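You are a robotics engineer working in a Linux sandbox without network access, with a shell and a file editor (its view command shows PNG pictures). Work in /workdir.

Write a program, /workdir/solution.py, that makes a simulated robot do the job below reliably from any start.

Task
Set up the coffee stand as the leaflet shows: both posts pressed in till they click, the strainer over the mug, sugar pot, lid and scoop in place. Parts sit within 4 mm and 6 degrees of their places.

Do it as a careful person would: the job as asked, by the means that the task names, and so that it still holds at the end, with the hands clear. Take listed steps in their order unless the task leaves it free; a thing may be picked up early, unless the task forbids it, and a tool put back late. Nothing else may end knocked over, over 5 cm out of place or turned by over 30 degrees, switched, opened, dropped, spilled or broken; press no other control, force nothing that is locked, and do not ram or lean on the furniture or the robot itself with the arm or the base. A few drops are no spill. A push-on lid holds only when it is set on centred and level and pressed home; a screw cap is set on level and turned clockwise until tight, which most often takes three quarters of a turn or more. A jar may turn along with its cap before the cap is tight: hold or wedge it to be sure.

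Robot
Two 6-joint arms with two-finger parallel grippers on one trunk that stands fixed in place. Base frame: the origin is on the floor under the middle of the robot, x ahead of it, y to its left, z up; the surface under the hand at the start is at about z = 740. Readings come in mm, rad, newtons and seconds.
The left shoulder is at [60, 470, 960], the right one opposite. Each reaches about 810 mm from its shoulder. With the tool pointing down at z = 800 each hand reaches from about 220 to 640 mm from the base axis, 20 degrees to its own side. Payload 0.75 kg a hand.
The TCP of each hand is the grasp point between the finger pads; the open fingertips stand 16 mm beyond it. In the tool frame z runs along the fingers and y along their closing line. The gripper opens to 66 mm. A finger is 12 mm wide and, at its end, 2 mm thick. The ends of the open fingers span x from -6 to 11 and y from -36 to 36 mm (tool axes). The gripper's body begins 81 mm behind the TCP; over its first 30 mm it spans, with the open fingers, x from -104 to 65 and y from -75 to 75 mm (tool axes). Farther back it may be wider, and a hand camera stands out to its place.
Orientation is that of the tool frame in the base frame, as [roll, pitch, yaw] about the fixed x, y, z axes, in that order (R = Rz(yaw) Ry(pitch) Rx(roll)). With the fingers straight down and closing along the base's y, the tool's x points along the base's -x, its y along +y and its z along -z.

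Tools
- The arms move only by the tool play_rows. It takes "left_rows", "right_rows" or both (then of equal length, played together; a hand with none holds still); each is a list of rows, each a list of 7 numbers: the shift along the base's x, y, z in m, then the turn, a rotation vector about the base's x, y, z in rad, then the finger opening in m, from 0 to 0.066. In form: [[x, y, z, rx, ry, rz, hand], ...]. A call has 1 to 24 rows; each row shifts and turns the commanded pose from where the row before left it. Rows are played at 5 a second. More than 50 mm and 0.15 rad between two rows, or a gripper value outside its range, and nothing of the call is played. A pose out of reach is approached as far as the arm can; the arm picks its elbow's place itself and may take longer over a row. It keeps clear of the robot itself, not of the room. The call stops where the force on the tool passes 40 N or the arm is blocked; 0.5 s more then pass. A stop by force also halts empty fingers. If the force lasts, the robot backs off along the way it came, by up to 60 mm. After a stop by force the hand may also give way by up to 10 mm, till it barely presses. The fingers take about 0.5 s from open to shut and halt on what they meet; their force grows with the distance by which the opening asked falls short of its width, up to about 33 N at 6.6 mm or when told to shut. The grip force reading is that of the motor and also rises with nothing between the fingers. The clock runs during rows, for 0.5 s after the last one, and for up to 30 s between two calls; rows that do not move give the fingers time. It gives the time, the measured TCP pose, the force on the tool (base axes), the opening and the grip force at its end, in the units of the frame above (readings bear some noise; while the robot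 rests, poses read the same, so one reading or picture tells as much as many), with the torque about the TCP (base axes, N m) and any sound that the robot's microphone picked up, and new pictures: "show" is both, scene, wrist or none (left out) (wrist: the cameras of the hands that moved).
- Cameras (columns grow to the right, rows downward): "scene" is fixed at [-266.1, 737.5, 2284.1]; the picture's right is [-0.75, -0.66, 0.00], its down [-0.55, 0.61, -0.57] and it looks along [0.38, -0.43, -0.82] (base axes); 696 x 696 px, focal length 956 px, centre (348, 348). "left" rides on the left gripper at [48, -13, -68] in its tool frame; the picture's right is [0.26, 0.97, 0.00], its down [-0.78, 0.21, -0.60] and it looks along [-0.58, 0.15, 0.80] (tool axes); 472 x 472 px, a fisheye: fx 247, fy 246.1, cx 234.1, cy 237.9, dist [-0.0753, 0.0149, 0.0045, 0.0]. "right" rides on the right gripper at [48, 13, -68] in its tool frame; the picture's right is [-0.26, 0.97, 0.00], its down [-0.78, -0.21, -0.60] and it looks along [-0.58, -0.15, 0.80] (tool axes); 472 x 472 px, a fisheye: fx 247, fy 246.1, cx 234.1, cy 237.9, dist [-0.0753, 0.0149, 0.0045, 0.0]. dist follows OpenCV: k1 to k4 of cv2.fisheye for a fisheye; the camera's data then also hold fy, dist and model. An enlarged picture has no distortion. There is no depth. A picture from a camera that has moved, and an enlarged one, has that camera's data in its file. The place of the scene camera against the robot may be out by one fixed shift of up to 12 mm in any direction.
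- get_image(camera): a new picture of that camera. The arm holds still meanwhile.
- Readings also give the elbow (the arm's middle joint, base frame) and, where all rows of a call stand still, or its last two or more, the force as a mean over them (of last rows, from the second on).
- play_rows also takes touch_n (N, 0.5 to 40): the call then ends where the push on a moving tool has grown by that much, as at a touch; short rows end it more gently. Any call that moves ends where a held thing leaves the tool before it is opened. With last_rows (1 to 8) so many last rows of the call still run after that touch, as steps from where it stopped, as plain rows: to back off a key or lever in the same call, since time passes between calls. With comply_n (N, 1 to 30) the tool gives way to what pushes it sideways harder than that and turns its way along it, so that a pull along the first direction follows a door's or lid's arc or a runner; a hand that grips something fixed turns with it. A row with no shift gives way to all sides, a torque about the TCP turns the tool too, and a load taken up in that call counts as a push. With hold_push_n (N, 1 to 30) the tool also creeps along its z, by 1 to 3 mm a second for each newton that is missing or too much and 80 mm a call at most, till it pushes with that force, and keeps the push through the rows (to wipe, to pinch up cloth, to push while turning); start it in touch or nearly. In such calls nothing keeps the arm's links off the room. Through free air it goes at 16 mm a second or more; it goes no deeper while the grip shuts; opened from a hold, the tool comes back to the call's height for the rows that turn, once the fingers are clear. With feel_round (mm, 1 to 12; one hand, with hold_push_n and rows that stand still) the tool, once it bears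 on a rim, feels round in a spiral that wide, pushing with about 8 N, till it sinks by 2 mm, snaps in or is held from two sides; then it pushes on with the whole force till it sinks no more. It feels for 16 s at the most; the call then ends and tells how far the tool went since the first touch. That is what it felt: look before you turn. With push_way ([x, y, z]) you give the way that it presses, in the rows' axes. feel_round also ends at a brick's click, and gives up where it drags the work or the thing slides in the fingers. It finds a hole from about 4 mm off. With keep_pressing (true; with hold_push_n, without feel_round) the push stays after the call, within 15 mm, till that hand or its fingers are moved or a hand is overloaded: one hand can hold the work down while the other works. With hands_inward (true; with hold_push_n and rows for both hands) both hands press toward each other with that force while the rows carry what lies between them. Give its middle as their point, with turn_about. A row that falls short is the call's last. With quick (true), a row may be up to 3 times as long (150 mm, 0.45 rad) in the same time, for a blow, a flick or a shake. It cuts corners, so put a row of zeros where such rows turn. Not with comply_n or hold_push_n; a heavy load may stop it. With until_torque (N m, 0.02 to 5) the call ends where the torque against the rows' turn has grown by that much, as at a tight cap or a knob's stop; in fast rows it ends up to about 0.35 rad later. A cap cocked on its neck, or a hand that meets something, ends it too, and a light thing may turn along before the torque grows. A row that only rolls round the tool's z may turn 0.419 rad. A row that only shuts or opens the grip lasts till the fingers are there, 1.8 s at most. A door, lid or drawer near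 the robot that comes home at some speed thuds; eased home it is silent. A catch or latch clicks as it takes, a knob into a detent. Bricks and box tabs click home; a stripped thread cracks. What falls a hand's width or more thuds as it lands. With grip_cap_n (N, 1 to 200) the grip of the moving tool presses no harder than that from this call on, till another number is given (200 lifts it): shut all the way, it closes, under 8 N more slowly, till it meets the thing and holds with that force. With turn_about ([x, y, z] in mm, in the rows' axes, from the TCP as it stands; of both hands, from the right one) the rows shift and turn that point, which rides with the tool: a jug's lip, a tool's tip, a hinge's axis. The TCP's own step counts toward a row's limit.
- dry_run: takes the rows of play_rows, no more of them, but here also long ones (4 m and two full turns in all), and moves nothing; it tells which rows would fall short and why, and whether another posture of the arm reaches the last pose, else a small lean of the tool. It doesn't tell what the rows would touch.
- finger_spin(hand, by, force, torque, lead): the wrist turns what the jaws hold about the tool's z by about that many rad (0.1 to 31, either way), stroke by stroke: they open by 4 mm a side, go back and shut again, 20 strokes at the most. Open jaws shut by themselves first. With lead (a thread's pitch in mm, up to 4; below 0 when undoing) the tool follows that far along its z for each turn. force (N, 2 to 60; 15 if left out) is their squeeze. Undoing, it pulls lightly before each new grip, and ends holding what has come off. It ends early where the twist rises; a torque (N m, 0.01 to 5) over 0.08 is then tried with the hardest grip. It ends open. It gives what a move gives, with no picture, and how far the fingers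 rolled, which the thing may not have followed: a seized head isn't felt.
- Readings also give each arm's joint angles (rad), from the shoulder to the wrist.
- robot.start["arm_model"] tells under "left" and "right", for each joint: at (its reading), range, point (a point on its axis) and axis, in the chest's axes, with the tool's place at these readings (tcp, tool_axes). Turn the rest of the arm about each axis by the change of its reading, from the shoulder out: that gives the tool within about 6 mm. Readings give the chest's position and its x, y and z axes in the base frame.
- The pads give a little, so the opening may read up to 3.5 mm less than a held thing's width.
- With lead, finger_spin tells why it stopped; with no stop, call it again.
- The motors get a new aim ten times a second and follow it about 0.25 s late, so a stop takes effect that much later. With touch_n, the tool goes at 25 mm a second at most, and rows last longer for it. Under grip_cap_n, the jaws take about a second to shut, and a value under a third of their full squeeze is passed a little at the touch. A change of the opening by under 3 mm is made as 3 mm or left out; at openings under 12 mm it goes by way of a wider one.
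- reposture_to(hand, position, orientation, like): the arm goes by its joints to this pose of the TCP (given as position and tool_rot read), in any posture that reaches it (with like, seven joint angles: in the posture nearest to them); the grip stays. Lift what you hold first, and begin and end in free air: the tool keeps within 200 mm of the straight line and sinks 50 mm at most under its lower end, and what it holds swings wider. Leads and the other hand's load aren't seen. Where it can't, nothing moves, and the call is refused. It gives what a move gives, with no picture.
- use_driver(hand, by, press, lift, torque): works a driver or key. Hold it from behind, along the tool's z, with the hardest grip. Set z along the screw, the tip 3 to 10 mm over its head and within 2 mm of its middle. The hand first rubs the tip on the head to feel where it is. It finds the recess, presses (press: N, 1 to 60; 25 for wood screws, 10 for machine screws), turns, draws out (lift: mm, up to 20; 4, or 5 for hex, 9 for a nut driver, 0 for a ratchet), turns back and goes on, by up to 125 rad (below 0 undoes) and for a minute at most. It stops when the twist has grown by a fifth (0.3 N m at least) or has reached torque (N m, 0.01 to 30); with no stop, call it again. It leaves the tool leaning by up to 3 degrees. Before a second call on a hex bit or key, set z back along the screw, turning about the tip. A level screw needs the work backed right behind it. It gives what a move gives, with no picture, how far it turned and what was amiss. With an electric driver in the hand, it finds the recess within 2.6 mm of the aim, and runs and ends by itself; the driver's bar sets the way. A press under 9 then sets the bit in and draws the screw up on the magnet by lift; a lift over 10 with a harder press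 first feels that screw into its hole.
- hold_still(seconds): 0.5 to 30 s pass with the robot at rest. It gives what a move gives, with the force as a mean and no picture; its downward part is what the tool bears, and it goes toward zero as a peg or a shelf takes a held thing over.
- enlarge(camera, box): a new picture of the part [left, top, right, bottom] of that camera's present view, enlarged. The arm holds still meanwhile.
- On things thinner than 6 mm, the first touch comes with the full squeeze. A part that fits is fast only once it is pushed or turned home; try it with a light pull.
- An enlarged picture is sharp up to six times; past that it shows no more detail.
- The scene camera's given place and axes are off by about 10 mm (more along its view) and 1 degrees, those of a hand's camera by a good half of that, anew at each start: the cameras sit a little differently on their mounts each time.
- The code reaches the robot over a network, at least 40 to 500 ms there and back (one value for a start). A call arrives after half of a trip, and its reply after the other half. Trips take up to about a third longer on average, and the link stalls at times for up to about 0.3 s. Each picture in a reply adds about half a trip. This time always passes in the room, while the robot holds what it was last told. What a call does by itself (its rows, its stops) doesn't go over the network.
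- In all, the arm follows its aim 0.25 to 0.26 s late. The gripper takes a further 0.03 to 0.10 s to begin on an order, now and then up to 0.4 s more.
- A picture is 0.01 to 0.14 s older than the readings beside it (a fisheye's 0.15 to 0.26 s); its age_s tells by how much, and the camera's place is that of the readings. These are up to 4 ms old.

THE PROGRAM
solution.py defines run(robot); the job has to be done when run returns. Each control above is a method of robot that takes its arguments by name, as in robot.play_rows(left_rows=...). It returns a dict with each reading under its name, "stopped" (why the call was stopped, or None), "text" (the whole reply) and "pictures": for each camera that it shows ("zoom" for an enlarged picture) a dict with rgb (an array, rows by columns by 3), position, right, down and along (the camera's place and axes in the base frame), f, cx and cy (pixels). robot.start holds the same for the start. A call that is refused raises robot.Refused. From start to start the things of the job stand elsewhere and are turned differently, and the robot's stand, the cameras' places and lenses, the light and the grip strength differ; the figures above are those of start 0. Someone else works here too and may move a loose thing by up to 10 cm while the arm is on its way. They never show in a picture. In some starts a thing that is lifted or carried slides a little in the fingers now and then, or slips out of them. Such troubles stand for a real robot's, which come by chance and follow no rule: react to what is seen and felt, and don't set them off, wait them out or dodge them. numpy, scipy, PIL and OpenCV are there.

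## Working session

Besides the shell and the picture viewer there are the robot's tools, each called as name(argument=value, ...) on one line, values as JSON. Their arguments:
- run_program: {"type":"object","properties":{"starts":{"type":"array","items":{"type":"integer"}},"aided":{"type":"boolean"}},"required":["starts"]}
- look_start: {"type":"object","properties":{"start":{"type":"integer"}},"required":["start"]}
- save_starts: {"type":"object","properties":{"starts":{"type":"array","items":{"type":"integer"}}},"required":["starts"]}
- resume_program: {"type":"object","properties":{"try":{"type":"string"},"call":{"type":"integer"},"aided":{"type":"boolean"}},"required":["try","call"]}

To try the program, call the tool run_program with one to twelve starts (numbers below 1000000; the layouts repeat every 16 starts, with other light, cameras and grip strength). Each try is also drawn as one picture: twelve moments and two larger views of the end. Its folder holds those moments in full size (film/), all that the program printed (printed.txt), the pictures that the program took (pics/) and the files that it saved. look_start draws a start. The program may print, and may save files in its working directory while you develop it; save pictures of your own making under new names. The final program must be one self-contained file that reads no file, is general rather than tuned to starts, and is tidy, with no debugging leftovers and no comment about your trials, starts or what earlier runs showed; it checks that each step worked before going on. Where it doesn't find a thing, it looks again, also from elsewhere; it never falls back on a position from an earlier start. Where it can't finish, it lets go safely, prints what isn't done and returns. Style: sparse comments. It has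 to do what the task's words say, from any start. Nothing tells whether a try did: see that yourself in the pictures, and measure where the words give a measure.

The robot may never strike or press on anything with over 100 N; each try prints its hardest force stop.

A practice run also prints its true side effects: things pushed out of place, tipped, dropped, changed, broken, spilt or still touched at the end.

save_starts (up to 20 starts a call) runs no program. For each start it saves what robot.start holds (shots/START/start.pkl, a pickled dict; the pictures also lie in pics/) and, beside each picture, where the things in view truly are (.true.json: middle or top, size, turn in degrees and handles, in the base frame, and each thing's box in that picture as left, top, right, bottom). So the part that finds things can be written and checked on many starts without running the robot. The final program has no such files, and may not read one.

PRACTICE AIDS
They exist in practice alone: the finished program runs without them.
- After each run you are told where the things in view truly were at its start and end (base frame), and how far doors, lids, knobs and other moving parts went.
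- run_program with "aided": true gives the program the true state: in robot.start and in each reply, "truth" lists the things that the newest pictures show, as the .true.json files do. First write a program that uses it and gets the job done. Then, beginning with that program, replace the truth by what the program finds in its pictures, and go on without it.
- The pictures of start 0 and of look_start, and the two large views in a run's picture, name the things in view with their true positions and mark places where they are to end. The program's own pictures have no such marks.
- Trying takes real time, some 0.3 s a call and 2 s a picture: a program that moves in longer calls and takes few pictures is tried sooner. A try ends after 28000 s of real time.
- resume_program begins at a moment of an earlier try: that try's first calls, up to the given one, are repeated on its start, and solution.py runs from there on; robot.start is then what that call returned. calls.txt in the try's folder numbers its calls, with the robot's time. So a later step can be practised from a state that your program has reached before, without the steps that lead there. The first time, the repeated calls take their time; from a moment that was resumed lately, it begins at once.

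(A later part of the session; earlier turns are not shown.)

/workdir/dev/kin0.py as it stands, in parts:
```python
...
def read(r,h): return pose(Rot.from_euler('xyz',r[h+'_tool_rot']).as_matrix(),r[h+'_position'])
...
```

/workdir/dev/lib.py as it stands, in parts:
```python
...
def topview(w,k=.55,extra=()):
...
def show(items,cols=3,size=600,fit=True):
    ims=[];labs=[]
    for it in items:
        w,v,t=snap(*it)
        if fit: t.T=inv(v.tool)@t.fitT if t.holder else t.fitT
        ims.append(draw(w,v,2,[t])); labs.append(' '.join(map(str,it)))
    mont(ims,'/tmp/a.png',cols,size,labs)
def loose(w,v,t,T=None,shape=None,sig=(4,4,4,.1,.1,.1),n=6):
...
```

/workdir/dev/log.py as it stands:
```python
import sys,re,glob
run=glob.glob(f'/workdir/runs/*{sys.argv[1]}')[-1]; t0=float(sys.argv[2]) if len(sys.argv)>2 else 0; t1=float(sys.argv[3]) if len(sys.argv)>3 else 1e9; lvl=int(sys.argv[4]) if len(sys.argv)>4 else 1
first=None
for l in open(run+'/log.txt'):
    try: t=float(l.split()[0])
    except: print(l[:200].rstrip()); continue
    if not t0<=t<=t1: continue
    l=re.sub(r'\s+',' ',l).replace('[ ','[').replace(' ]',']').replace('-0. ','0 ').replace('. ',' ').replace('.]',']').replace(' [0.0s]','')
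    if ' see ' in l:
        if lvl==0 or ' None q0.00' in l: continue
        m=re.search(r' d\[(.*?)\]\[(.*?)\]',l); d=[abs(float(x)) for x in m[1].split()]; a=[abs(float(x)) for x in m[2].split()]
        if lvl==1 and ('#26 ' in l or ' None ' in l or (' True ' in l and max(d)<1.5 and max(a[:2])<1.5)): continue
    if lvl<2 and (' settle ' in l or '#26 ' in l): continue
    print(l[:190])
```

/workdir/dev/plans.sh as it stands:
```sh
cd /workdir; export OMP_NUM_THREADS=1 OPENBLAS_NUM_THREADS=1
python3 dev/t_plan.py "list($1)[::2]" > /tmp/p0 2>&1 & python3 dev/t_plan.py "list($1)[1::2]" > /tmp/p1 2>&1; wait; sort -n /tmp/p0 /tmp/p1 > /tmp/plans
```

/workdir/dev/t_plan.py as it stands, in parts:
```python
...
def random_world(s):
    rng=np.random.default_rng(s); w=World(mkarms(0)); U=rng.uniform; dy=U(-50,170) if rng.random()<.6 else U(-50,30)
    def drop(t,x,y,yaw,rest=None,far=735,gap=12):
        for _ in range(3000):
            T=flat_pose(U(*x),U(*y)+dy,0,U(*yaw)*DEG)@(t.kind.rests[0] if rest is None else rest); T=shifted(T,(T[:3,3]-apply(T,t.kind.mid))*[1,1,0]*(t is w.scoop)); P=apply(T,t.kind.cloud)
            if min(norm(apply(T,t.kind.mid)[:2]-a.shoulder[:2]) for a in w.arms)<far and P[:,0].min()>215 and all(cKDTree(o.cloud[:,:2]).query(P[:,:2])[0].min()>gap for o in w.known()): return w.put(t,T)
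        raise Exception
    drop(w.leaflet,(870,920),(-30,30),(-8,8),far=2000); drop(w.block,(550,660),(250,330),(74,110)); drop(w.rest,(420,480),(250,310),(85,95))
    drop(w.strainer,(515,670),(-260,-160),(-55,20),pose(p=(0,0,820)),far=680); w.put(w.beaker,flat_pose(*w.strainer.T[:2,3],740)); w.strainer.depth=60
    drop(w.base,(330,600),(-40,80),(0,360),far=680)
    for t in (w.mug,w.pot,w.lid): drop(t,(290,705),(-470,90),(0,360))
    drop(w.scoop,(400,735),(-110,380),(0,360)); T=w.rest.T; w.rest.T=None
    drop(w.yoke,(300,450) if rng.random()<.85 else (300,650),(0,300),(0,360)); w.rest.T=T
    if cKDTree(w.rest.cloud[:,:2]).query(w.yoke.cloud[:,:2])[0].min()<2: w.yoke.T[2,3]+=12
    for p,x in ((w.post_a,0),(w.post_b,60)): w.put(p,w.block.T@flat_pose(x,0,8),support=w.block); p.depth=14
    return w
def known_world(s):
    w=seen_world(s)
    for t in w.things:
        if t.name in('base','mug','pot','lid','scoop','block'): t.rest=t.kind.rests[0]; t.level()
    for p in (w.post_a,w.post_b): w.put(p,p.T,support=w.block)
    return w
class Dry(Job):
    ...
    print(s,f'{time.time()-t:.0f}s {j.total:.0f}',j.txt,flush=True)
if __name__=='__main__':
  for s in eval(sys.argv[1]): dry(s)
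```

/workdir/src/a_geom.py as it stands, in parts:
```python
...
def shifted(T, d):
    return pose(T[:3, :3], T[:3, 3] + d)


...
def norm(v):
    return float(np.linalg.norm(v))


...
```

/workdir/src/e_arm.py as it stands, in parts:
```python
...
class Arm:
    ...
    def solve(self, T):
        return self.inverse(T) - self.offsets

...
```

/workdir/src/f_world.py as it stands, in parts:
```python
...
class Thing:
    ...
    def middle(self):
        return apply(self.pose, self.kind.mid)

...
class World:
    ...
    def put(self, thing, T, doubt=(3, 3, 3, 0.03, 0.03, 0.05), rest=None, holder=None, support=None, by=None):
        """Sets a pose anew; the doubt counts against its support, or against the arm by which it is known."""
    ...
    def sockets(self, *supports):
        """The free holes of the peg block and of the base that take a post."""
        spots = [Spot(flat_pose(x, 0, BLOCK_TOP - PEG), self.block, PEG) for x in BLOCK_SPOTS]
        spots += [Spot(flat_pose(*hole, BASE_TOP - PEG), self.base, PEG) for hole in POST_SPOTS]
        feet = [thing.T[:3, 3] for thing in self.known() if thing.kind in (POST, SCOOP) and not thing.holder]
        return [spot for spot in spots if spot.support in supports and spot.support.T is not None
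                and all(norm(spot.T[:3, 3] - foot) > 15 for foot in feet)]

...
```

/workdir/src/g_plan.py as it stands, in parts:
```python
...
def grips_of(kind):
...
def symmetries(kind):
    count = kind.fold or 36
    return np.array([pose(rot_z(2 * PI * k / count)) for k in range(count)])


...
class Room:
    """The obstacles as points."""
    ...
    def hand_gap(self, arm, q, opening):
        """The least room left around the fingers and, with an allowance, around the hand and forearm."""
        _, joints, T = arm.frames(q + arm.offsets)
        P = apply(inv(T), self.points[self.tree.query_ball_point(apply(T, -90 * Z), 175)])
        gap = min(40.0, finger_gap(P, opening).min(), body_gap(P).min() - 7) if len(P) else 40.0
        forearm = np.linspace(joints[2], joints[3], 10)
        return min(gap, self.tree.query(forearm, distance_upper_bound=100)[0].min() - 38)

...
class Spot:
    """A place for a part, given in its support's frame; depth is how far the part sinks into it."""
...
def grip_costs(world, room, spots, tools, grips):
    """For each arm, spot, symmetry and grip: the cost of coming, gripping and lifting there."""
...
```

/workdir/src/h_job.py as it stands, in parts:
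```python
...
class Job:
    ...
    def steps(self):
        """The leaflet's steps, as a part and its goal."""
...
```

```bash
cd /workdir && export OMP_NUM_THREADS=1 OPENBLAS_NUM_THREADS=1; cat > dev/t_why.py <<'E'
exec(open('/workdir/dev/t_plan.py').read().split("if __name__")[0])
def can(w,th,T,lift=24):
    room=Room(w,th); grips=grips_of(th.kind); tools=(T@symmetries(th.kind))[None,:,None]@np.array([g.G for g in grips]); cost=grip_costs(w,room,[Spot(T,None,th.depth)],tools,grips); best=-99
    for a,n,s,k in sorted(zip(*np.nonzero(np.isfinite(cost))),key=lambda i:cost[i])[:300]:
        A=tools[n,s,k]; g=grips[k]; arm=w.arms[a]
        best=max(best,min(room.hand_gap(arm,q,g.opening) for q in arm.solve(np.array([A,shifted(A,-A[:3,2]*g.standoff/2),shifted(A,-A[:3,2]*g.standoff),shifted(A,lift*Z)]))))
        if best>8: break
    return round(best)
ims=[]
for l in open('/tmp/plans'):
    s=int(l.split()[0])
    for n in [x[5:] for x in l.split() if x.startswith('FAIL-')]:
        w=known_world(s) if s<16 else random_world(s); th=getattr(w,n); j=Dry(w); first=can(w,th,th.T)
        for t,g in j.steps():
            if t is th: break
            w.put(t,g.T,support=g.support)
        o=f'{s} {n} d{min(norm(th.middle[:2]-a.shoulder[:2]) for a in w.arms):.0f} start{first} pick{can(w,th,th.T)} goal{can(w,th,g.T)} d{min(norm(g.T[:2,3]-a.shoulder[:2]) for a in w.arms):.0f} '
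        if can(w,th,th.T)<0:
          for grp in (['mug'],['pot','lid'],['lid'],['scoop'],['post_a'],['post_b'],['post_a','post_b'],['strainer'],['strainer','beaker'],['base'],['leaflet'],['block','post_a','post_b'],[t.name for t in w.things]):
            ts=[getattr(w,x) for x in grp if x!=n]; keep=[t.T for t in ts]
            for t in ts: t.T=None
            c=can(w,th,th.T)
            if c>-1: o+=f" -{'+'.join(grp) if len(grp)<5 else 'all'}:{c}"
            for t,T in zip(ts,keep): t.T=T
        print(o); im=topview(w,.3,[th.cloud]); cv2.putText(im,f'{s} {n}',(5,20),0,.6,(0,0,0),1); ims.append(cv2.copyMakeBorder(im,1,1,1,1,0))
while len(ims)%5: ims.append(ims[0]*0)
cv2.imwrite('/tmp/a.png',np.vstack([np.hstack(ims[i:i+5]) for i in range(0,len(ims),5)]))
E
python3 dev/t_why.py
```

```text
104 lid d727 start-99 pick-99 goal13 d474 
106 scoop d666 start-8 pick-8 goal34 d472  -post_b:25 -post_a+post_b:18 -block+post_a+post_b:40 -all:40
113 scoop d703 start-99 pick-99 goal35 d605 
115 mug d727 start-99 pick-99 goal22 d577 
124 scoop d732 start-99 pick-99 goal35 d611  -strainer+beaker:29 -all:40
132 mug d725 start-99 pick-99 goal21 d396 
133 pot d728 start-99 pick-99 goal13 d518 
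137 mug d720 start-99 pick-99 goal22 d561 
139 pot d729 start-99 pick-99 goal13 d522 
139 scoop d718 start-99 pick-99 goal34 d540  -strainer+beaker:40 -all:40
142 pot d729 start-99 pick-99 goal14 d612 
144 scoop d715 start-99 pick-99 goal36 d665  -block+post_a+post_b:40 -all:40
145 pot d729 start-99 pick-99 goal14 d558 
145 lid d723 start-99 pick-99 goal13 d558 
151 scoop d706 start-99 pick-99 goal35 d558 
160 lid d729 start-99 pick-99 goal13 d629 
162 scoop d705 start-99 pick-99 goal24 d488  -post_a:4 -post_a+post_b:11 -block+post_a+post_b:40 -all:40
163 scoop d684 start-37 pick-37 goal37 d569  -post_a+post_b:7 -block+post_a+post_b:23 -all:40
166 scoop d532 start40 pick40 goal-99 d748 
173 scoop d734 start-99 pick-99 goal35 d565  -all:40
179 pot d673 start12 pick12 goal-99 d738 
184 mug d713 start-99 pick-99 goal21 d477 
186 scoop d735 start-99 pick-99 goal37 d379 
188 scoop d701 start4 pick-99 goal37 d493  -all:40
191 lid d728 start-99 pick-99 goal13 d580 
191 scoop d703 start-99 pick-99 goal37 d536 
196 pot d434 start40 pick40 goal-99 d732 
196 scoop d629 start-7 pick-7 goal12 d705  -post_a:9 -post_b:1 -post_a+post_b:17 -block+post_a+post_b:40 -all:40
201 pot d564 start40 pick40 goal-99 d723 
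210 pot d714 start-99 pick-99 goal13 d566 
211 mug d721 start-99 pick-99 goal23 d574 
214 scoop d722 start-99 pick-99 goal37 d544  -strainer+beaker:40 -all:40
215 scoop d728 start-99 pick-99 goal37 d468 
218 scoop d734 start-99 pick-99 goal37 d601 
```

View /tmp/a.png

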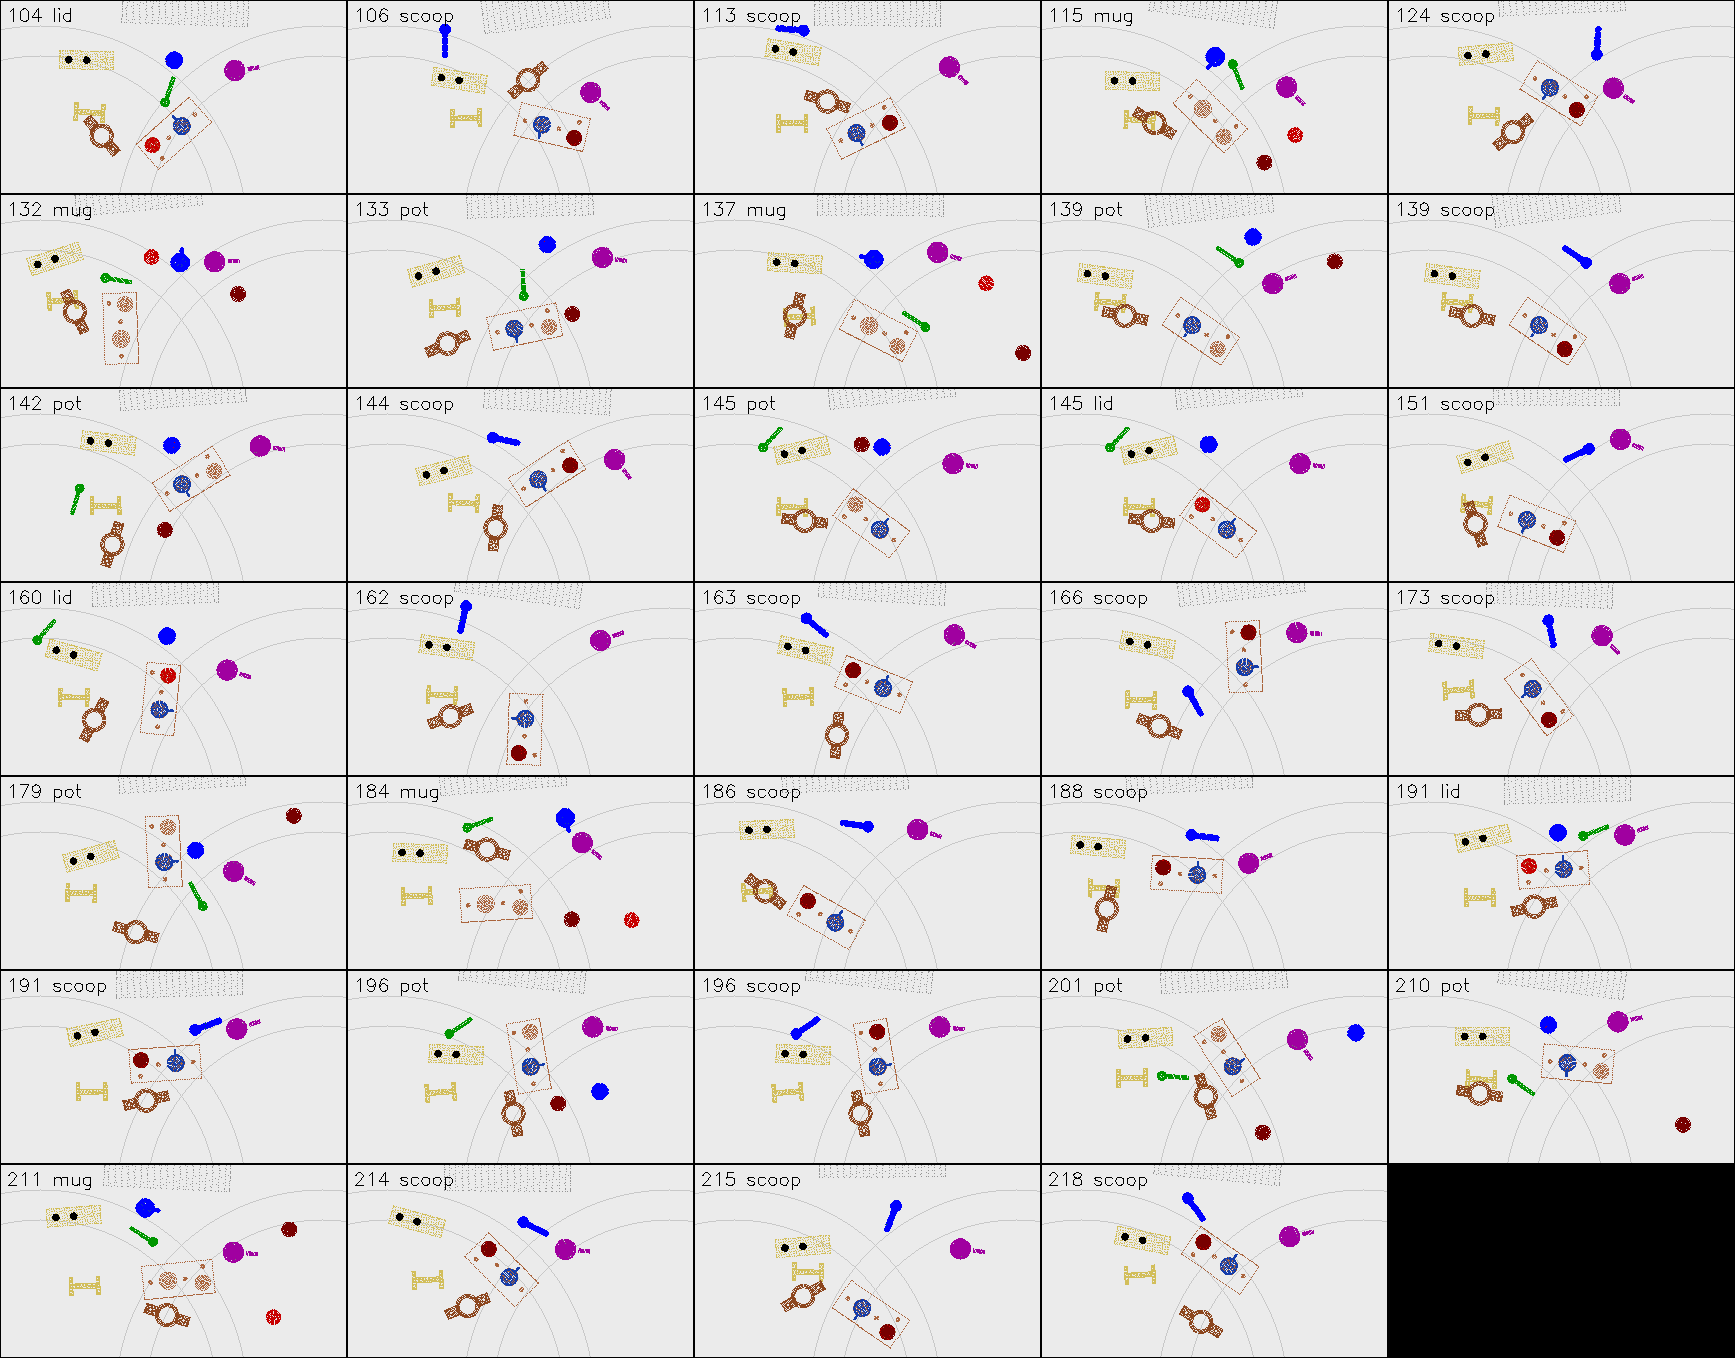

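```bash
cd /workdir && export OMP_NUM_THREADS=1 OPENBLAS_NUM_THREADS=1; cat > /tmp/t.py <<'E'
exec(open('/workdir/dev/t_why.py').read().split("ims=[]")[0])
st=pickle.load(open('shots/0/start.pkl','rb')); print([np.round(j['range'],3).tolist() for j in st['arm_model']['left']['joints']] if 'joints' in st['arm_model']['left'] else st['arm_model']['left'])
for s in (12,5,3,106,162,163,196):
    w=known_world(s) if s<16 else random_world(s); th=w.scoop; j=Dry(w)
    for t,g in j.steps():
        if t is th: break
        w.put(t,g.T,support=g.support)
    ps=sorted((w.post_a,w.post_b),key=lambda p:-p.T[1,3]); keep=[p.T for p in ps]; free=w.sockets(w.block,w.base); T=keep+[f.T for f in free]; o=[]
    for a,b in itertools.combinations(range(len(T)),2):
        ps[0].T,ps[1].T=T[a],T[b]; o.append(f'{a}{b}:{can(w,th,th.T)}')
    print(s,*o)
E
python3 /tmp/t.py
```

```text
{'at': [1.04999, 0.25272, 0.0, 1.19555, 0.00105, 1.70449, 1.04772], 'range': [[-3.05433, 3.05433], [-1.81514, 1.22173], [0.0, 0.0], [0.03491, 3.10669], [-3.05433, 3.05433], [-1.8326, 2.19911], [-3.05433, 3.05433]], 'point': [[60.0, 470.0, -48.0], [60.0, 470.0, 0.0], [60.0, 470.0, 0.0], [126.0, 354.9, 275.6], [224.8, 182.8, 300.1], [274.2, 96.7, 312.3], [273.5, 97.6, 207.6]], 'axis': [[0.0, 0.0, -1.0], [0.8674, 0.4976, 0.0], [0.0, 0.0, 0.0], [0.8674, 0.4976, 0.0], [-0.4939, 0.8609, -0.1224], [0.8675, 0.4975, -0.0011], [0.0064, -0.009, 0.9999]], 'slides': [False, False, False, False, False, False, False], 'tcp': [273.0, 98.5, 112.6], 'tool_axes': [[-1.0, 0.0016, 0.0057], [0.0016, 1.0, 0.009], [-0.0056, 0.009, -0.9999]]}
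12 01:-29 02:-29 03:-29 04:-29 12:5 13:5 14:5 23:20 24:20 34:20
5 01:1 02:8 03:9 04:9 12:1 13:1 14:1 23:13 24:13 34:22
3 01:11 02:-1 03:26 04:26 12:-1 13:11 14:11 23:14 24:14 34:21
106 01:-8 02:-8 03:-8 04:-8 12:25 13:25 14:25 23:18 24:18 34:18
162 01:-99 02:-99 03:4 04:4 12:-99 13:-99 14:-99 23:-99 24:-99 34:11
163 01:-37 02:-99 03:-1 04:-1 12:-99 13:-37 14:-37 23:-99 24:-99 34:7
196 01:-7 02:4 03:9 04:9 12:1 13:1 14:1 23:14 24:14 34:17
```

```bash
cd /workdir && grep -l "left the tool" runs/*/*.txt | head -20; grep -h "left the tool" runs/*/log.txt | cut -c1-120; ls runs | tr '\n' ' '; python3 dev/log.py 012_start27 140 158 2 | cut -c1-220
```

```text
runs/011_start9/log.txt
runs/012_start27/log.txt
 861.0 #424 STOP play_rows stopped in row 5 (right hand): the held thing left the tool; the commanded pose is now the me
 861.0 #424 the right arm stopped: stopped in row 5 (right hand): the held thing left the tool; the commanded pose is no
 147.5 #75 STOP play_rows stopped in row 5 (right hand): the held thing left the tool; the commanded pose is now the mea
002_start6 003_start1 004_start15 004_start4 004_start9 005_start4 005_start9 006_start25 006_start9 007_start0 007_start10 007_start11 007_start12 007_start13 007_start15 007_start2 007_start3 007_start5 007_start6 007_start7 007_start8 008_start0 008_start1 008_start2 008_start3 008_start4 008_start5 008_start6 008_start7 009_start10 009_start11 009_start12 009_start13 009_start14 009_start15 009_start8 009_start9 010_start0 011_start1 011_start14 011_start15 011_start9 012_start16 012_start26 012_start27 012_start31 # Notes (dev only)
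 141.8 #72 grip 0 -> 4.2 f[-8.4 -4.7 1.6] 
 144.2 #74 see pot* p74 True q0.78 c182 d[1.3 -1.4 -0.7][-0.6 -1.2 -0.4] err[5.8 3 -0.9] true[615.0, -190.0, 784.0] yaw-94/-10 tilt1/1 
 144.2 #74 PLAN pot right cost3.1 w2.5 gc0.0 lean20>19 to None[369.9 45 740] [0.2s] 
 147.5 #75 STOP play_rows stopped in row 5 (right hand): the held thing left the tool; the commanded pose is now the measured one 
 147.5 #75 SETBACK the pot is not where it was 
 149.1 #76 grip 16.5 -> 16.1 f[-3.8 -2.6 -1.4] 
 156.0 #79 see base p79 True q1.00 c37 d[0.3 1.1 -0.2][0.1 0.1 -0.2] err[3.7 2.6 -0.1] true[473.0, 197.0, 752.0] yaw175/176 tilt0/0 
 156.0 #79 see mug p79 False q0.37 c32 d[0 0 0][0 0 0] err[4.2 2.4 -0.1] true[509.0, 204.0, 786.0] yaw175/176 tilt0/0 
 156.0 #79 see lid p79 True q0.91 c47 d[-0.5 -1 0.7][-0.1 0 -0.2] err[7 1.7 0.1] true[651.0, -355.0, 753.0] yaw-42/0 tilt0/0 
 156.0 #79 see scoop p79 True q1.00 c39 d[-0.3 -0.8 -0.4][0 0 -0.1] err[6 1.8 -0.2] true[502.0, -41.0, 746.0] yaw-144/-143 tilt90/90 
 156.0 #79 see strainer p79 True q1.00 c83 d[0.5 -0.4 -0.1][0 0 -0] err[5.9 2 0.2] true[530.0, -160.0, 796.0] yaw0/0 tilt0/0 
 156.0 #79 see pot p79 True q0.97 c33 d[-4.2 1.7 6.6][-0.1 -0.1 0.9] err[6.6 1.8 -0.1] true[610.0, -255.0, 763.0] yaw-96/-1 tilt0/0 
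 156.0 #79 find pot True 1.70 [0.1s] 
 156.0 #79 PLAN pot right cost3.2 w49 gc0.0 lean10>10 to None[294.9 -5 740] [0.2s] 
```

```bash
cd /workdir && ls && wc -l src/*.py dev/*.py && cat dev/mk.sh && cat src/a_geom.py src/b_shape.py src/c_parts.py
```

```text
dev
dev_old
pics
runs
shots
solution.py
src
src_old
src_v2
src_v3
start0
    99 src/a_geom.py
   179 src/b_shape.py
    93 src/c_parts.py
   221 src/d_view.py
   254 src/e_arm.py
   407 src/f_world.py
   335 src/g_plan.py
   383 src/h_job.py
    40 dev/base.py
    26 dev/bundle.py
    62 dev/dbg.py
    23 dev/e1.py
    36 dev/e2.py
    29 dev/e3.py
    40 dev/e4.py
    21 dev/e5.py
     5 dev/e6.py
    20 dev/e7.py
    30 dev/fing.py
    17 dev/fitshape.py
    41 dev/fric.py
    81 dev/kin0.py
   114 dev/lib.py
    14 dev/log.py
    12 dev/mont.py
     9 dev/noise.py
     6 dev/rect.py
    50 dev/shapefit.py
    35 dev/shapes0.py
  2001 dev/sol_012.py
     9 dev/sub.py
     7 dev/t_hand.py
    14 dev/t_hand2.py
    11 dev/t_hand3.py
     9 dev/t_mug.py
    44 dev/t_plan.py
     8 dev/t_refit.py
    11 dev/t_survey.py
    27 dev/t_why.py
  4823 total
cd /workdir; cat src/*.py dev/dbg.py $* > solution.py; python3 -c "import ast;ast.parse(open('solution.py').read())"
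"""Sets up the coffee stand: plans each move on a model of the table, guides it by the hand cameras."""
import functools
import itertools
import math

import cv2
import numpy as np
from scipy import fft
from scipy.linalg import block_diag
from scipy.spatial import ConvexHull, cKDTree
from scipy.spatial.transform import Rotation

PI = math.pi
DEG = PI / 180
X, Y, Z = np.eye(3)
DOWN = np.diag([-1.0, 1.0, -1.0])


# ---------------------------------------------------------------- poses

def rotv(v):
    return cv2.Rodrigues(np.asarray(v, float))[0]


def logr(R):
    return Rotation.from_matrix(R).as_rotvec()


def rot_z(a):
    c, s = math.cos(a), math.sin(a)
    return np.array([[c, -s, 0], [s, c, 0], [0, 0, 1.0]])


def rot_y(a):
    c, s = math.cos(a), math.sin(a)
    return np.array([[c, 0, s], [0, 1.0, 0], [-s, 0, c]])


def pose(R=None, p=(0, 0, 0)):
    T = np.eye(4)
    if R is not None:
        T[:3, :3] = R
    T[:3, 3] = p
    return T


def flat_pose(x, y, z, yaw=0.0):
    return pose(rot_z(yaw), (x, y, z))


def inv(T):
    return pose(T[:3, :3].T, -T[:3, :3].T @ T[:3, 3])


def apply(T, P):
    return np.asarray(P, float) @ T[:3, :3].T + T[:3, 3]


def shifted(T, d):
    return pose(T[:3, :3], T[:3, 3] + d)


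def nudged(T, x):
    """T moved by x[:3] and turned by x[3:] about its own origin, both in world axes."""
    return pose(rotv(x[3:]) @ T[:3, :3], T[:3, 3] + x[:3])


def between(A, B):
    return np.r_[B[:3, 3] - A[:3, 3], logr(B[:3, :3] @ A[:3, :3].T)]


def norm(v):
    return float(np.linalg.norm(v))


def unit(v):
    v = np.asarray(v, float)
    return v / (np.linalg.norm(v, axis=-1, keepdims=True) + 1e-12)


def wrap(a):
    return (a + PI) % (2 * PI) - PI


def yaw_of(T):
    return math.atan2(T[1, 0] - T[0, 1], T[0, 0] + T[1, 1])


def tilt_of(T):
    return math.acos(min(1.0, max(-1.0, T[2, 2])))


def turn_between(a, b):
    c = np.cross(a, b)
    if norm(c) < 1e-9 and np.dot(a, b) < 0:
        return rotv(PI * unit(np.cross(a, [0.6, 0.8, 0.01])))
    return rotv(unit(c) * math.atan2(norm(c), np.dot(a, b)))


# ---------------------------------------------------------------- shapes

TABLE, WOOD, PINE, RED, WHITE, BLACK, NAVY, HOLE, STEEL, SHADE = range(10)


class Lathe:
    """A body of revolution about z; the profile runs with the material on its left."""

    def __init__(self, profile, paint, at=None, solid=True, plain=()):
        self.prof = np.array(profile, float)
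        self.at = np.eye(4) if at is None else at
        self.solid, self.plain = solid, plain
        self.paint = np.broadcast_to(paint, len(profile) - 1)
        self.a, self.d = self.prof[:-1], np.diff(self.prof, axis=0)
        self.len2 = (self.d ** 2).sum(1)
        n = unit(self.d[:, ::-1] * [1, -1])
        n[np.abs(n[:, 0]) < 1e-4, 0] = 1e-4
        self.n, self.c = n, (n * self.a).sum(1)
        lo, hi = self.prof[:, 1].min(), self.prof[:, 1].max()
        self.mid = np.array([0, 0, (lo + hi) / 2])
        self.radius = math.hypot(self.prof[:, 0].max(), (hi - lo) / 2)

    def hit(self, o, D):
        nr, nz = self.n.T
        e = self.c - nz * o[2]
        A = np.outer(D[:, 0] ** 2 + D[:, 1] ** 2, nr ** 2) - np.outer(D[:, 2] ** 2, nz ** 2) + 1e-15
        B = np.outer(D[:, :2] @ o[:2], nr ** 2) + np.outer(D[:, 2], e * nz)
        disc = B * B - A * (nr ** 2 * (o[:2] @ o[:2]) - e * e)
        root = np.sqrt(np.maximum(disc, 0))
        t = np.stack([(-B - root) / A, (-B + root) / A])
        z = o[2] + t * D[:, 2:]
        r = np.hypot(o[0] + t * D[:, :1], o[1] + t * D[:, 1:2])
        u = ((r - self.a[:, 0]) * self.d[:, 0] + (z - self.a[:, 1]) * self.d[:, 1]) / self.len2
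        ok = (disc >= 0) & (t > 1) & (u >= 0) & (u <= 1) & (np.abs(nr * r + nz * z - self.c) < 0.05)
        t = np.where(ok, t, np.inf).min(0)
        k = t.argmin(1)
        t = t[np.arange(len(D)), k]
        out = unit(o[:2] + np.minimum(t, 1e4)[:, None] * D[:, :2])
        return t, self.paint[k], np.c_[out * nr[k, None], nz[k]]

    def edges(self, eye, step):
        P, W = [], []
        for i, (r, z) in enumerate(self.prof):
            inner = 0 < i < len(self.n)
            if r < 0.5 or i in self.plain or (inner and self.n[i - 1] @ self.n[i] > 0.97
                                              and self.paint[i - 1] == self.paint[i]):
                continue
            a = np.linspace(0, 2 * PI, max(12, int(2 * PI * r / step)), endpoint=False)
            P.append(np.c_[r * np.cos(a), r * np.sin(a), z + 0 * a])
            W.append(np.c_[-np.sin(a), np.cos(a), 0 * a])
        far, way = math.hypot(eye[0], eye[1]) + 1e-9, math.atan2(eye[1], eye[0])
        for a, d, n, c in zip(self.a, self.d, self.n, self.c):
            cos = (c - n[1] * eye[2]) / (n[0] * far)
            if n[0] > 0.05 and abs(cos) < 1:
                count = max(1, int(norm(d) / step + 0.5))
                line = a + np.outer((np.arange(count) + 0.5) / count, d)
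                for phi in (way - math.acos(cos), way + math.acos(cos)):
                    spread = np.array([[math.cos(phi), math.sin(phi), 0], [0, 0, 1]])
                    P.append(line @ spread)
                    W.append(np.tile(unit(d) @ spread, (count, 1)))
        return P, W

    def surface(self, step):
        rings = [a + d * u for a, d in zip(self.a, self.d) for u in np.arange(0, 1, 1 / math.ceil(norm(d) / step))]
        turns = [np.linspace(0, 2 * PI, int(2 * PI * r / step) + 3, endpoint=False) for r, _ in rings]
        return np.vstack([np.c_[r * np.cos(a), r * np.sin(a), z + 0 * a] for (r, z), a in zip(rings, turns)])

    def distance(self, P):
        q = np.c_[np.hypot(P[:, 0], P[:, 1]), P[:, 2]][:, None] - self.a
        u = np.clip((q * self.d).sum(2) / self.len2, 0, 1)
        gap = np.sqrt(((q - u[..., None] * self.d) ** 2).sum(2).min(1))
        v = q[..., 1] / np.where(self.d[:, 1] == 0, 1e-12, self.d[:, 1])
        inside = ((v >= 0) & (v < 1) & (v * self.d[:, 0] > q[..., 0])).sum(1) % 2
        return np.where(inside, -gap, gap)


class Block:
    """A convex body, with round holes (x, y, r, floor z) sunk along its z."""

    def __init__(self, corners, paint, at=None, holes=(), solid=True):
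        self.corners = np.array(corners, float)
        self.at = np.eye(4) if at is None else at
        self.paint, self.holes, self.solid = paint, holes, solid
        hull = ConvexHull(self.corners)
        eq = hull.equations
        self.planes = eq[np.unique(eq.round(5), axis=0, return_index=True)[1]]
        self.lines = sorted({tuple(sorted(np.delete(s, k))) for i, s in enumerate(hull.simplices) for k in range(3)
                             if eq[i, :3] @ eq[hull.neighbors[i, k], :3] < 0.9999})
        self.mid = (self.corners.min(0) + self.corners.max(0)) / 2
        self.radius = np.linalg.norm(self.corners - self.mid, axis=1).max()

    def hit(self, o, D):
        slope = D @ self.planes[:, :3].T + 1e-12
        t = -(self.planes[:, :3] @ o + self.planes[:, 3]) / slope
        enter = np.where(slope < 0, t, -np.inf)
        k, near = enter.argmax(1), enter.max(1)
        ok = (near < np.where(slope > 0, t, np.inf).min(1)) & (near > 1)
        for x, y, r, _ in self.holes:
            ok &= np.hypot(o[0] + near * D[:, 0] - x, o[1] + near * D[:, 1] - y) > r
        return np.where(ok, near, np.inf), np.full(len(D), self.paint), self.planes[k, :3]

    def edges(self, eye, step):
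        P, W = [], []
        for i, j in self.lines:
            a, d = self.corners[i], self.corners[j] - self.corners[i]
            count = max(1, int(norm(d) / step + 0.5))
            P.append(a + np.outer((np.arange(count) + 0.5) / count, d))
            W.append(np.tile(unit(d), (count, 1)))
        return P, W

    def surface(self, step):
        grid = np.arange(-self.radius, self.radius, step * 1.2)
        grid = np.stack(np.meshgrid(grid, grid, 0), -1).reshape(-1, 3)
        P = [self.corners] + self.edges(None, step)[0]
        for n, c in zip(self.planes[:, :3], self.planes[:, 3]):
            face = self.mid - n * (n @ self.mid + c) + grid @ turn_between(Z, n).T
            P.append(face[self.distance(face) < 1e-3])
        return np.vstack(P)

    def distance(self, P):
        d = (P @ self.planes[:, :3].T + self.planes[:, 3]).max(1)
        for x, y, r, floor in self.holes:
            d = np.maximum(d, np.minimum(r - np.hypot(P[:, 0] - x, P[:, 1] - y), P[:, 2] - floor))
        return d


def box(x0, x1, y0, y1, z0, z1, paint, holes=()):
    parts = [Block(list(itertools.product((x0, x1), (y0, y1), (z0, z1))), paint, holes=holes)]
    for x, y, r, floor in holes:
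        wall = [(r, z1), (r, max(floor, z0))] + [(0, floor)] * (floor > z0)
        deep = z1 - max(floor, z0) > r
        parts.append(Lathe(wall, HOLE if deep else paint, pose(p=(x, y, 0)), solid=False,
                           plain=(1,) * (deep and floor > z0)))
    return parts


def rod(a, b, r, paint, plain=(1, 2)):
    d = np.subtract(b, a)
    return Lathe([(0, 0), (r, 0), (r, norm(d)), (0, norm(d))], paint, pose(turn_between(Z, unit(d)), a), plain=plain)


def cast(bodies, eye, D):
    """First hits of rays on (parts, pose) bodies: distance, paint, normal and the body's number."""
    t = np.full(len(D), np.inf)
    paint, normal, owner = np.zeros(len(D), int), np.zeros((len(D), 3)), np.full(len(D), -1)
    for number, (parts, T) in enumerate(bodies):
        for part in parts:
            F = T @ part.at
            mid = apply(F, part.mid) - eye
            near = np.flatnonzero(mid @ mid - np.maximum(D @ mid, 0) ** 2 < part.radius ** 2 + 1)
            if len(near):
                s, p, n = part.hit((eye - F[:3, 3]) @ F[:3, :3], D[near] @ F[:3, :3])
                first = s < t[near]
                k = near[first]
                t[k], paint[k], normal[k], owner[k] = s[first], p[first], n[first] @ F[:3, :3].T, number
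    return t, paint, normal, owner


def edge_points(parts, eye, step):
    P, W = [], []
    for part in parts:
        p, w = part.edges(apply(inv(part.at), eye), step)
        if p:
            P.append(apply(part.at, np.vstack(p)))
            W.append(np.vstack(w) @ part.at[:3, :3].T)
    return np.vstack(P), np.vstack(W)


def distance(parts, T, P, within=1e9):
    d = np.full(len(P), float(within))
    for part in parts:
        if part.solid:
            L = apply(inv(T @ part.at), P)
            near = ((L - part.mid) ** 2).sum(1) < (part.radius + within) ** 2
            if near.any():
                d[near] = np.minimum(d[near], part.distance(L[near]))
    return d




# ---------------------------------------------------------------- the parts

TABLE_Z = 740.0
BASE_TOP, RECESS, PEG, SCOOP_HOLE = 24.0, 6.0, 14.0, 16.0
MUG_SPOT, POT_SPOT, SCOOP_SPOT, POST_SPOTS = (-35, 0), (80, -18), (85, 36), ((-93, 0), (23, 0))
POT_TOP, LID_PLUG, SHOULDER, YOKE_TOP, BEAKER_TOP, BLOCK_TOP = 46.0, 5.9, 144.0, 12.0, 80.0, 22.0
BLOCK_SPOTS, SOCK = (-60, 0, 60), 60.0


class Kind:
    """A shape with its main paint, its symmetry about z (0: round) and the ways in which it rests on the table."""

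    def __init__(self, shape, paint, fold, rests=(np.eye(3),), step=5.0, handle=False):
        self.shape, self.paint, self.fold, self.handle = shape, paint, fold, shape[1:] if handle else []
        self.cloud = np.vstack([apply(part.at, part.surface(step)) for part in shape])
        self.mid = (self.cloud.min(0) + self.cloud.max(0)) / 2
        self.radius = np.linalg.norm(self.cloud - self.mid, axis=1).max()
        self.hull = self.cloud[ConvexHull(self.cloud).vertices]
        self.rests = [pose(R, (0, 0, TABLE_Z - (self.hull @ R[2]).min())) for R in rests]


def mug_shape():
    wall = [(0, 0), (26, 0), (27.4, 1.3), (27.4, 53.8), (28.1, 55), (27.3, 56), (25.7, 56), (24.9, 55), (25.9, 53.8),
            (25.9, 3), (0, 3)]
    handle = [(0, -27.4, 17.5), (0, -44, 22.6), (0, -44, 43.2), (0, -39.3, 47.9), (0, -27.4, 47.9)]
    return ([Lathe(wall, [WHITE] * 3 + [NAVY, NAVY, WHITE, NAVY, NAVY, SHADE, SHADE])]
            + [rod(a, b, 2.7, NAVY) for a, b in zip(handle, handle[1:])])


def yoke_shape():
    ring = Lathe([(27.7, 0), (39, 0), (39, YOKE_TOP), (27.7, YOKE_TOP), (27.7, 0)], WOOD, plain=(4,))
    return ([ring] + box(33, 76, -16, 16, 0, YOKE_TOP, WOOD, [(58, 0, 5.9, -9)])
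            + box(-76, -33, -16, 16, 0, YOKE_TOP, WOOD, [(-58, 0, 5.9, -9)]))


BASE = Kind(box(-118, 118, -56, 56, 0, BASE_TOP, WOOD,
                [(*MUG_SPOT, 28.7, BASE_TOP - RECESS), (*POT_SPOT, 25.3, BASE_TOP - RECESS),
                 (*SCOOP_SPOT, 6.5, BASE_TOP - SCOOP_HOLE)] + [(*s, 6.35, BASE_TOP - PEG) for s in POST_SPOTS]), WOOD, 1)
MUG = Kind(mug_shape(), SHADE, 1, handle=True)
POT = Kind([Lathe([(0, 0), (24.05, 0), (24.5, POT_TOP), (22.4, POT_TOP), (22.25, 29), (0, 29)], [RED] * 4 + [WHITE])],
           RED, 0)
LID = Kind([Lathe([(0, 0), (17.8, 0), (17.8, LID_PLUG), (25, LID_PLUG), (25, 7.85), (8, 14), (8, 23.9), (6, 26), (0, 26)],
                  [RED] * 5 + [BLACK] * 3)], RED, 0, step=4.0)
SCOOP = Kind([Lathe([(0, 0), (4.1, 0), (6, 2), (6, 76), (0, 76)], PINE),
              Lathe([(0, -6), (7.3, -5.7), (13.45, -1), (15, 6), (12.9, 6), (11, 0), (0, -4)], PINE,
                    pose(rotv(X * PI / 2), (0, 0, 89)), plain=(1,))],
             PINE, 1, [rotv(X * PI / 2), rotv(-X * PI / 2)], step=4.0)
POST = Kind([Lathe([(0, 0), (6, 0), (6, PEG), (11, PEG), (11, 21.8), (7.9, 25.9), (10.2, 32.7), (8.3, 39.7),
                    (8.8, SHOULDER), (4.9, SHOULDER), (4.9, 155), (3.3, 158), (0, 158)], WOOD)],
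            WOOD, 0, [rotv(X * 91 * DEG)], step=4.0)
YOKE = Kind(yoke_shape(), WOOD, 2, step=4.0)
STRAINER = Kind([Lathe([(0, -60), (5, -59), (19, -25), (24, 0), (34, 0), (34, 1.6), (33.5, 2.6), (23.7, 2.6), (18, -25),
                        (0, -58)], PINE, plain=(1, 2, 8)), rod((0, -45, 6), (0, -81, 6), 5.7, WOOD, ())],
                PINE, 1, step=4.0, handle=True)
BEAKER = Kind([Lathe([(0, 0), (32, 0), (32, BEAKER_TOP), (30, BEAKER_TOP), (30, 2), (0, 2)], STEEL)], STEEL, 0, step=7.0)
BLOCK = Kind(box(-90, 90, -30, 30, 0, BLOCK_TOP, PINE, [(x, 0, 6.8, 8) for x in BLOCK_SPOTS]), PINE, 2, step=7.0)
REST = Kind(box(-51, -39.4, -30, 30, 0, 12, PINE) + box(39.4, 51, -30, 30, 0, 12, PINE)
            + box(-39.4, 39.4, -8, 8, 0, 5.2, PINE), PINE, 2, step=4.0)
LEAFLET = Kind([Block([(x, y, z) for x, z in ((-130, 0), (0, 266), (130, 0)) for y in (-210, 210)], WHITE)], WHITE, 2,
               step=18.0)
PLATFORM = Kind(box(120, 200, -640, 640, 760, 840, BLACK), BLACK, 2, step=18.0)

TIP, FINGER = 16.0, 90.0
HAND_BOXES = np.array([[[-26, -77, -98], [26, 77, -72]], [[-116, -24, -138], [22, 24, -93]],
                       [[20, -25, -96], [67, 25, -68]], [[-38, -38, -222], [38, 38, -130]]], float)


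def finger_corners(opening, side, near, far):
    return [(x, side * (opening / 2 + y), TIP - d) for d in (near, far)
            for x in (7.9 + 0.214 * d, -2.2 - 0.342 * d) for y in (0.09 * d - 0.14, 0.82 + 0.406 * d)]


@functools.lru_cache(64)
def fingers(opening, near=0, far=FINGER):
    return [Block(finger_corners(opening, side, near, far), BLACK) for side in (1, -1)]


def finger_gap(P, opening):
    """About how far points, given in the tool frame, lie outside the fingers."""
    x, y, d = P[:, 0], np.abs(P[:, 1]) - opening / 2, TIP - P[:, 2]
    across = np.maximum(np.maximum(x - 7.9 - 0.214 * d - 0.3 * np.maximum(d - 35, 0), -2.2 - 0.342 * d - x) * 0.95, np.abs(x) - 31)
    through = np.maximum(np.maximum(np.minimum(0.09 * d, 4) - y, (y - 0.82 - 0.406 * d) * 0.93), y - 29)
    return outside(np.stack([across, through, np.maximum(-d, d - FINGER)], -1))


def body_gap(P):
    return outside(np.maximum(HAND_BOXES[:, 0] - P[:, None], P[:, None] - HAND_BOXES[:, 1])).min(1)


def outside(excess):
    return np.linalg.norm(np.maximum(excess, 0), axis=-1) + np.minimum(excess.max(-1), 0)
```

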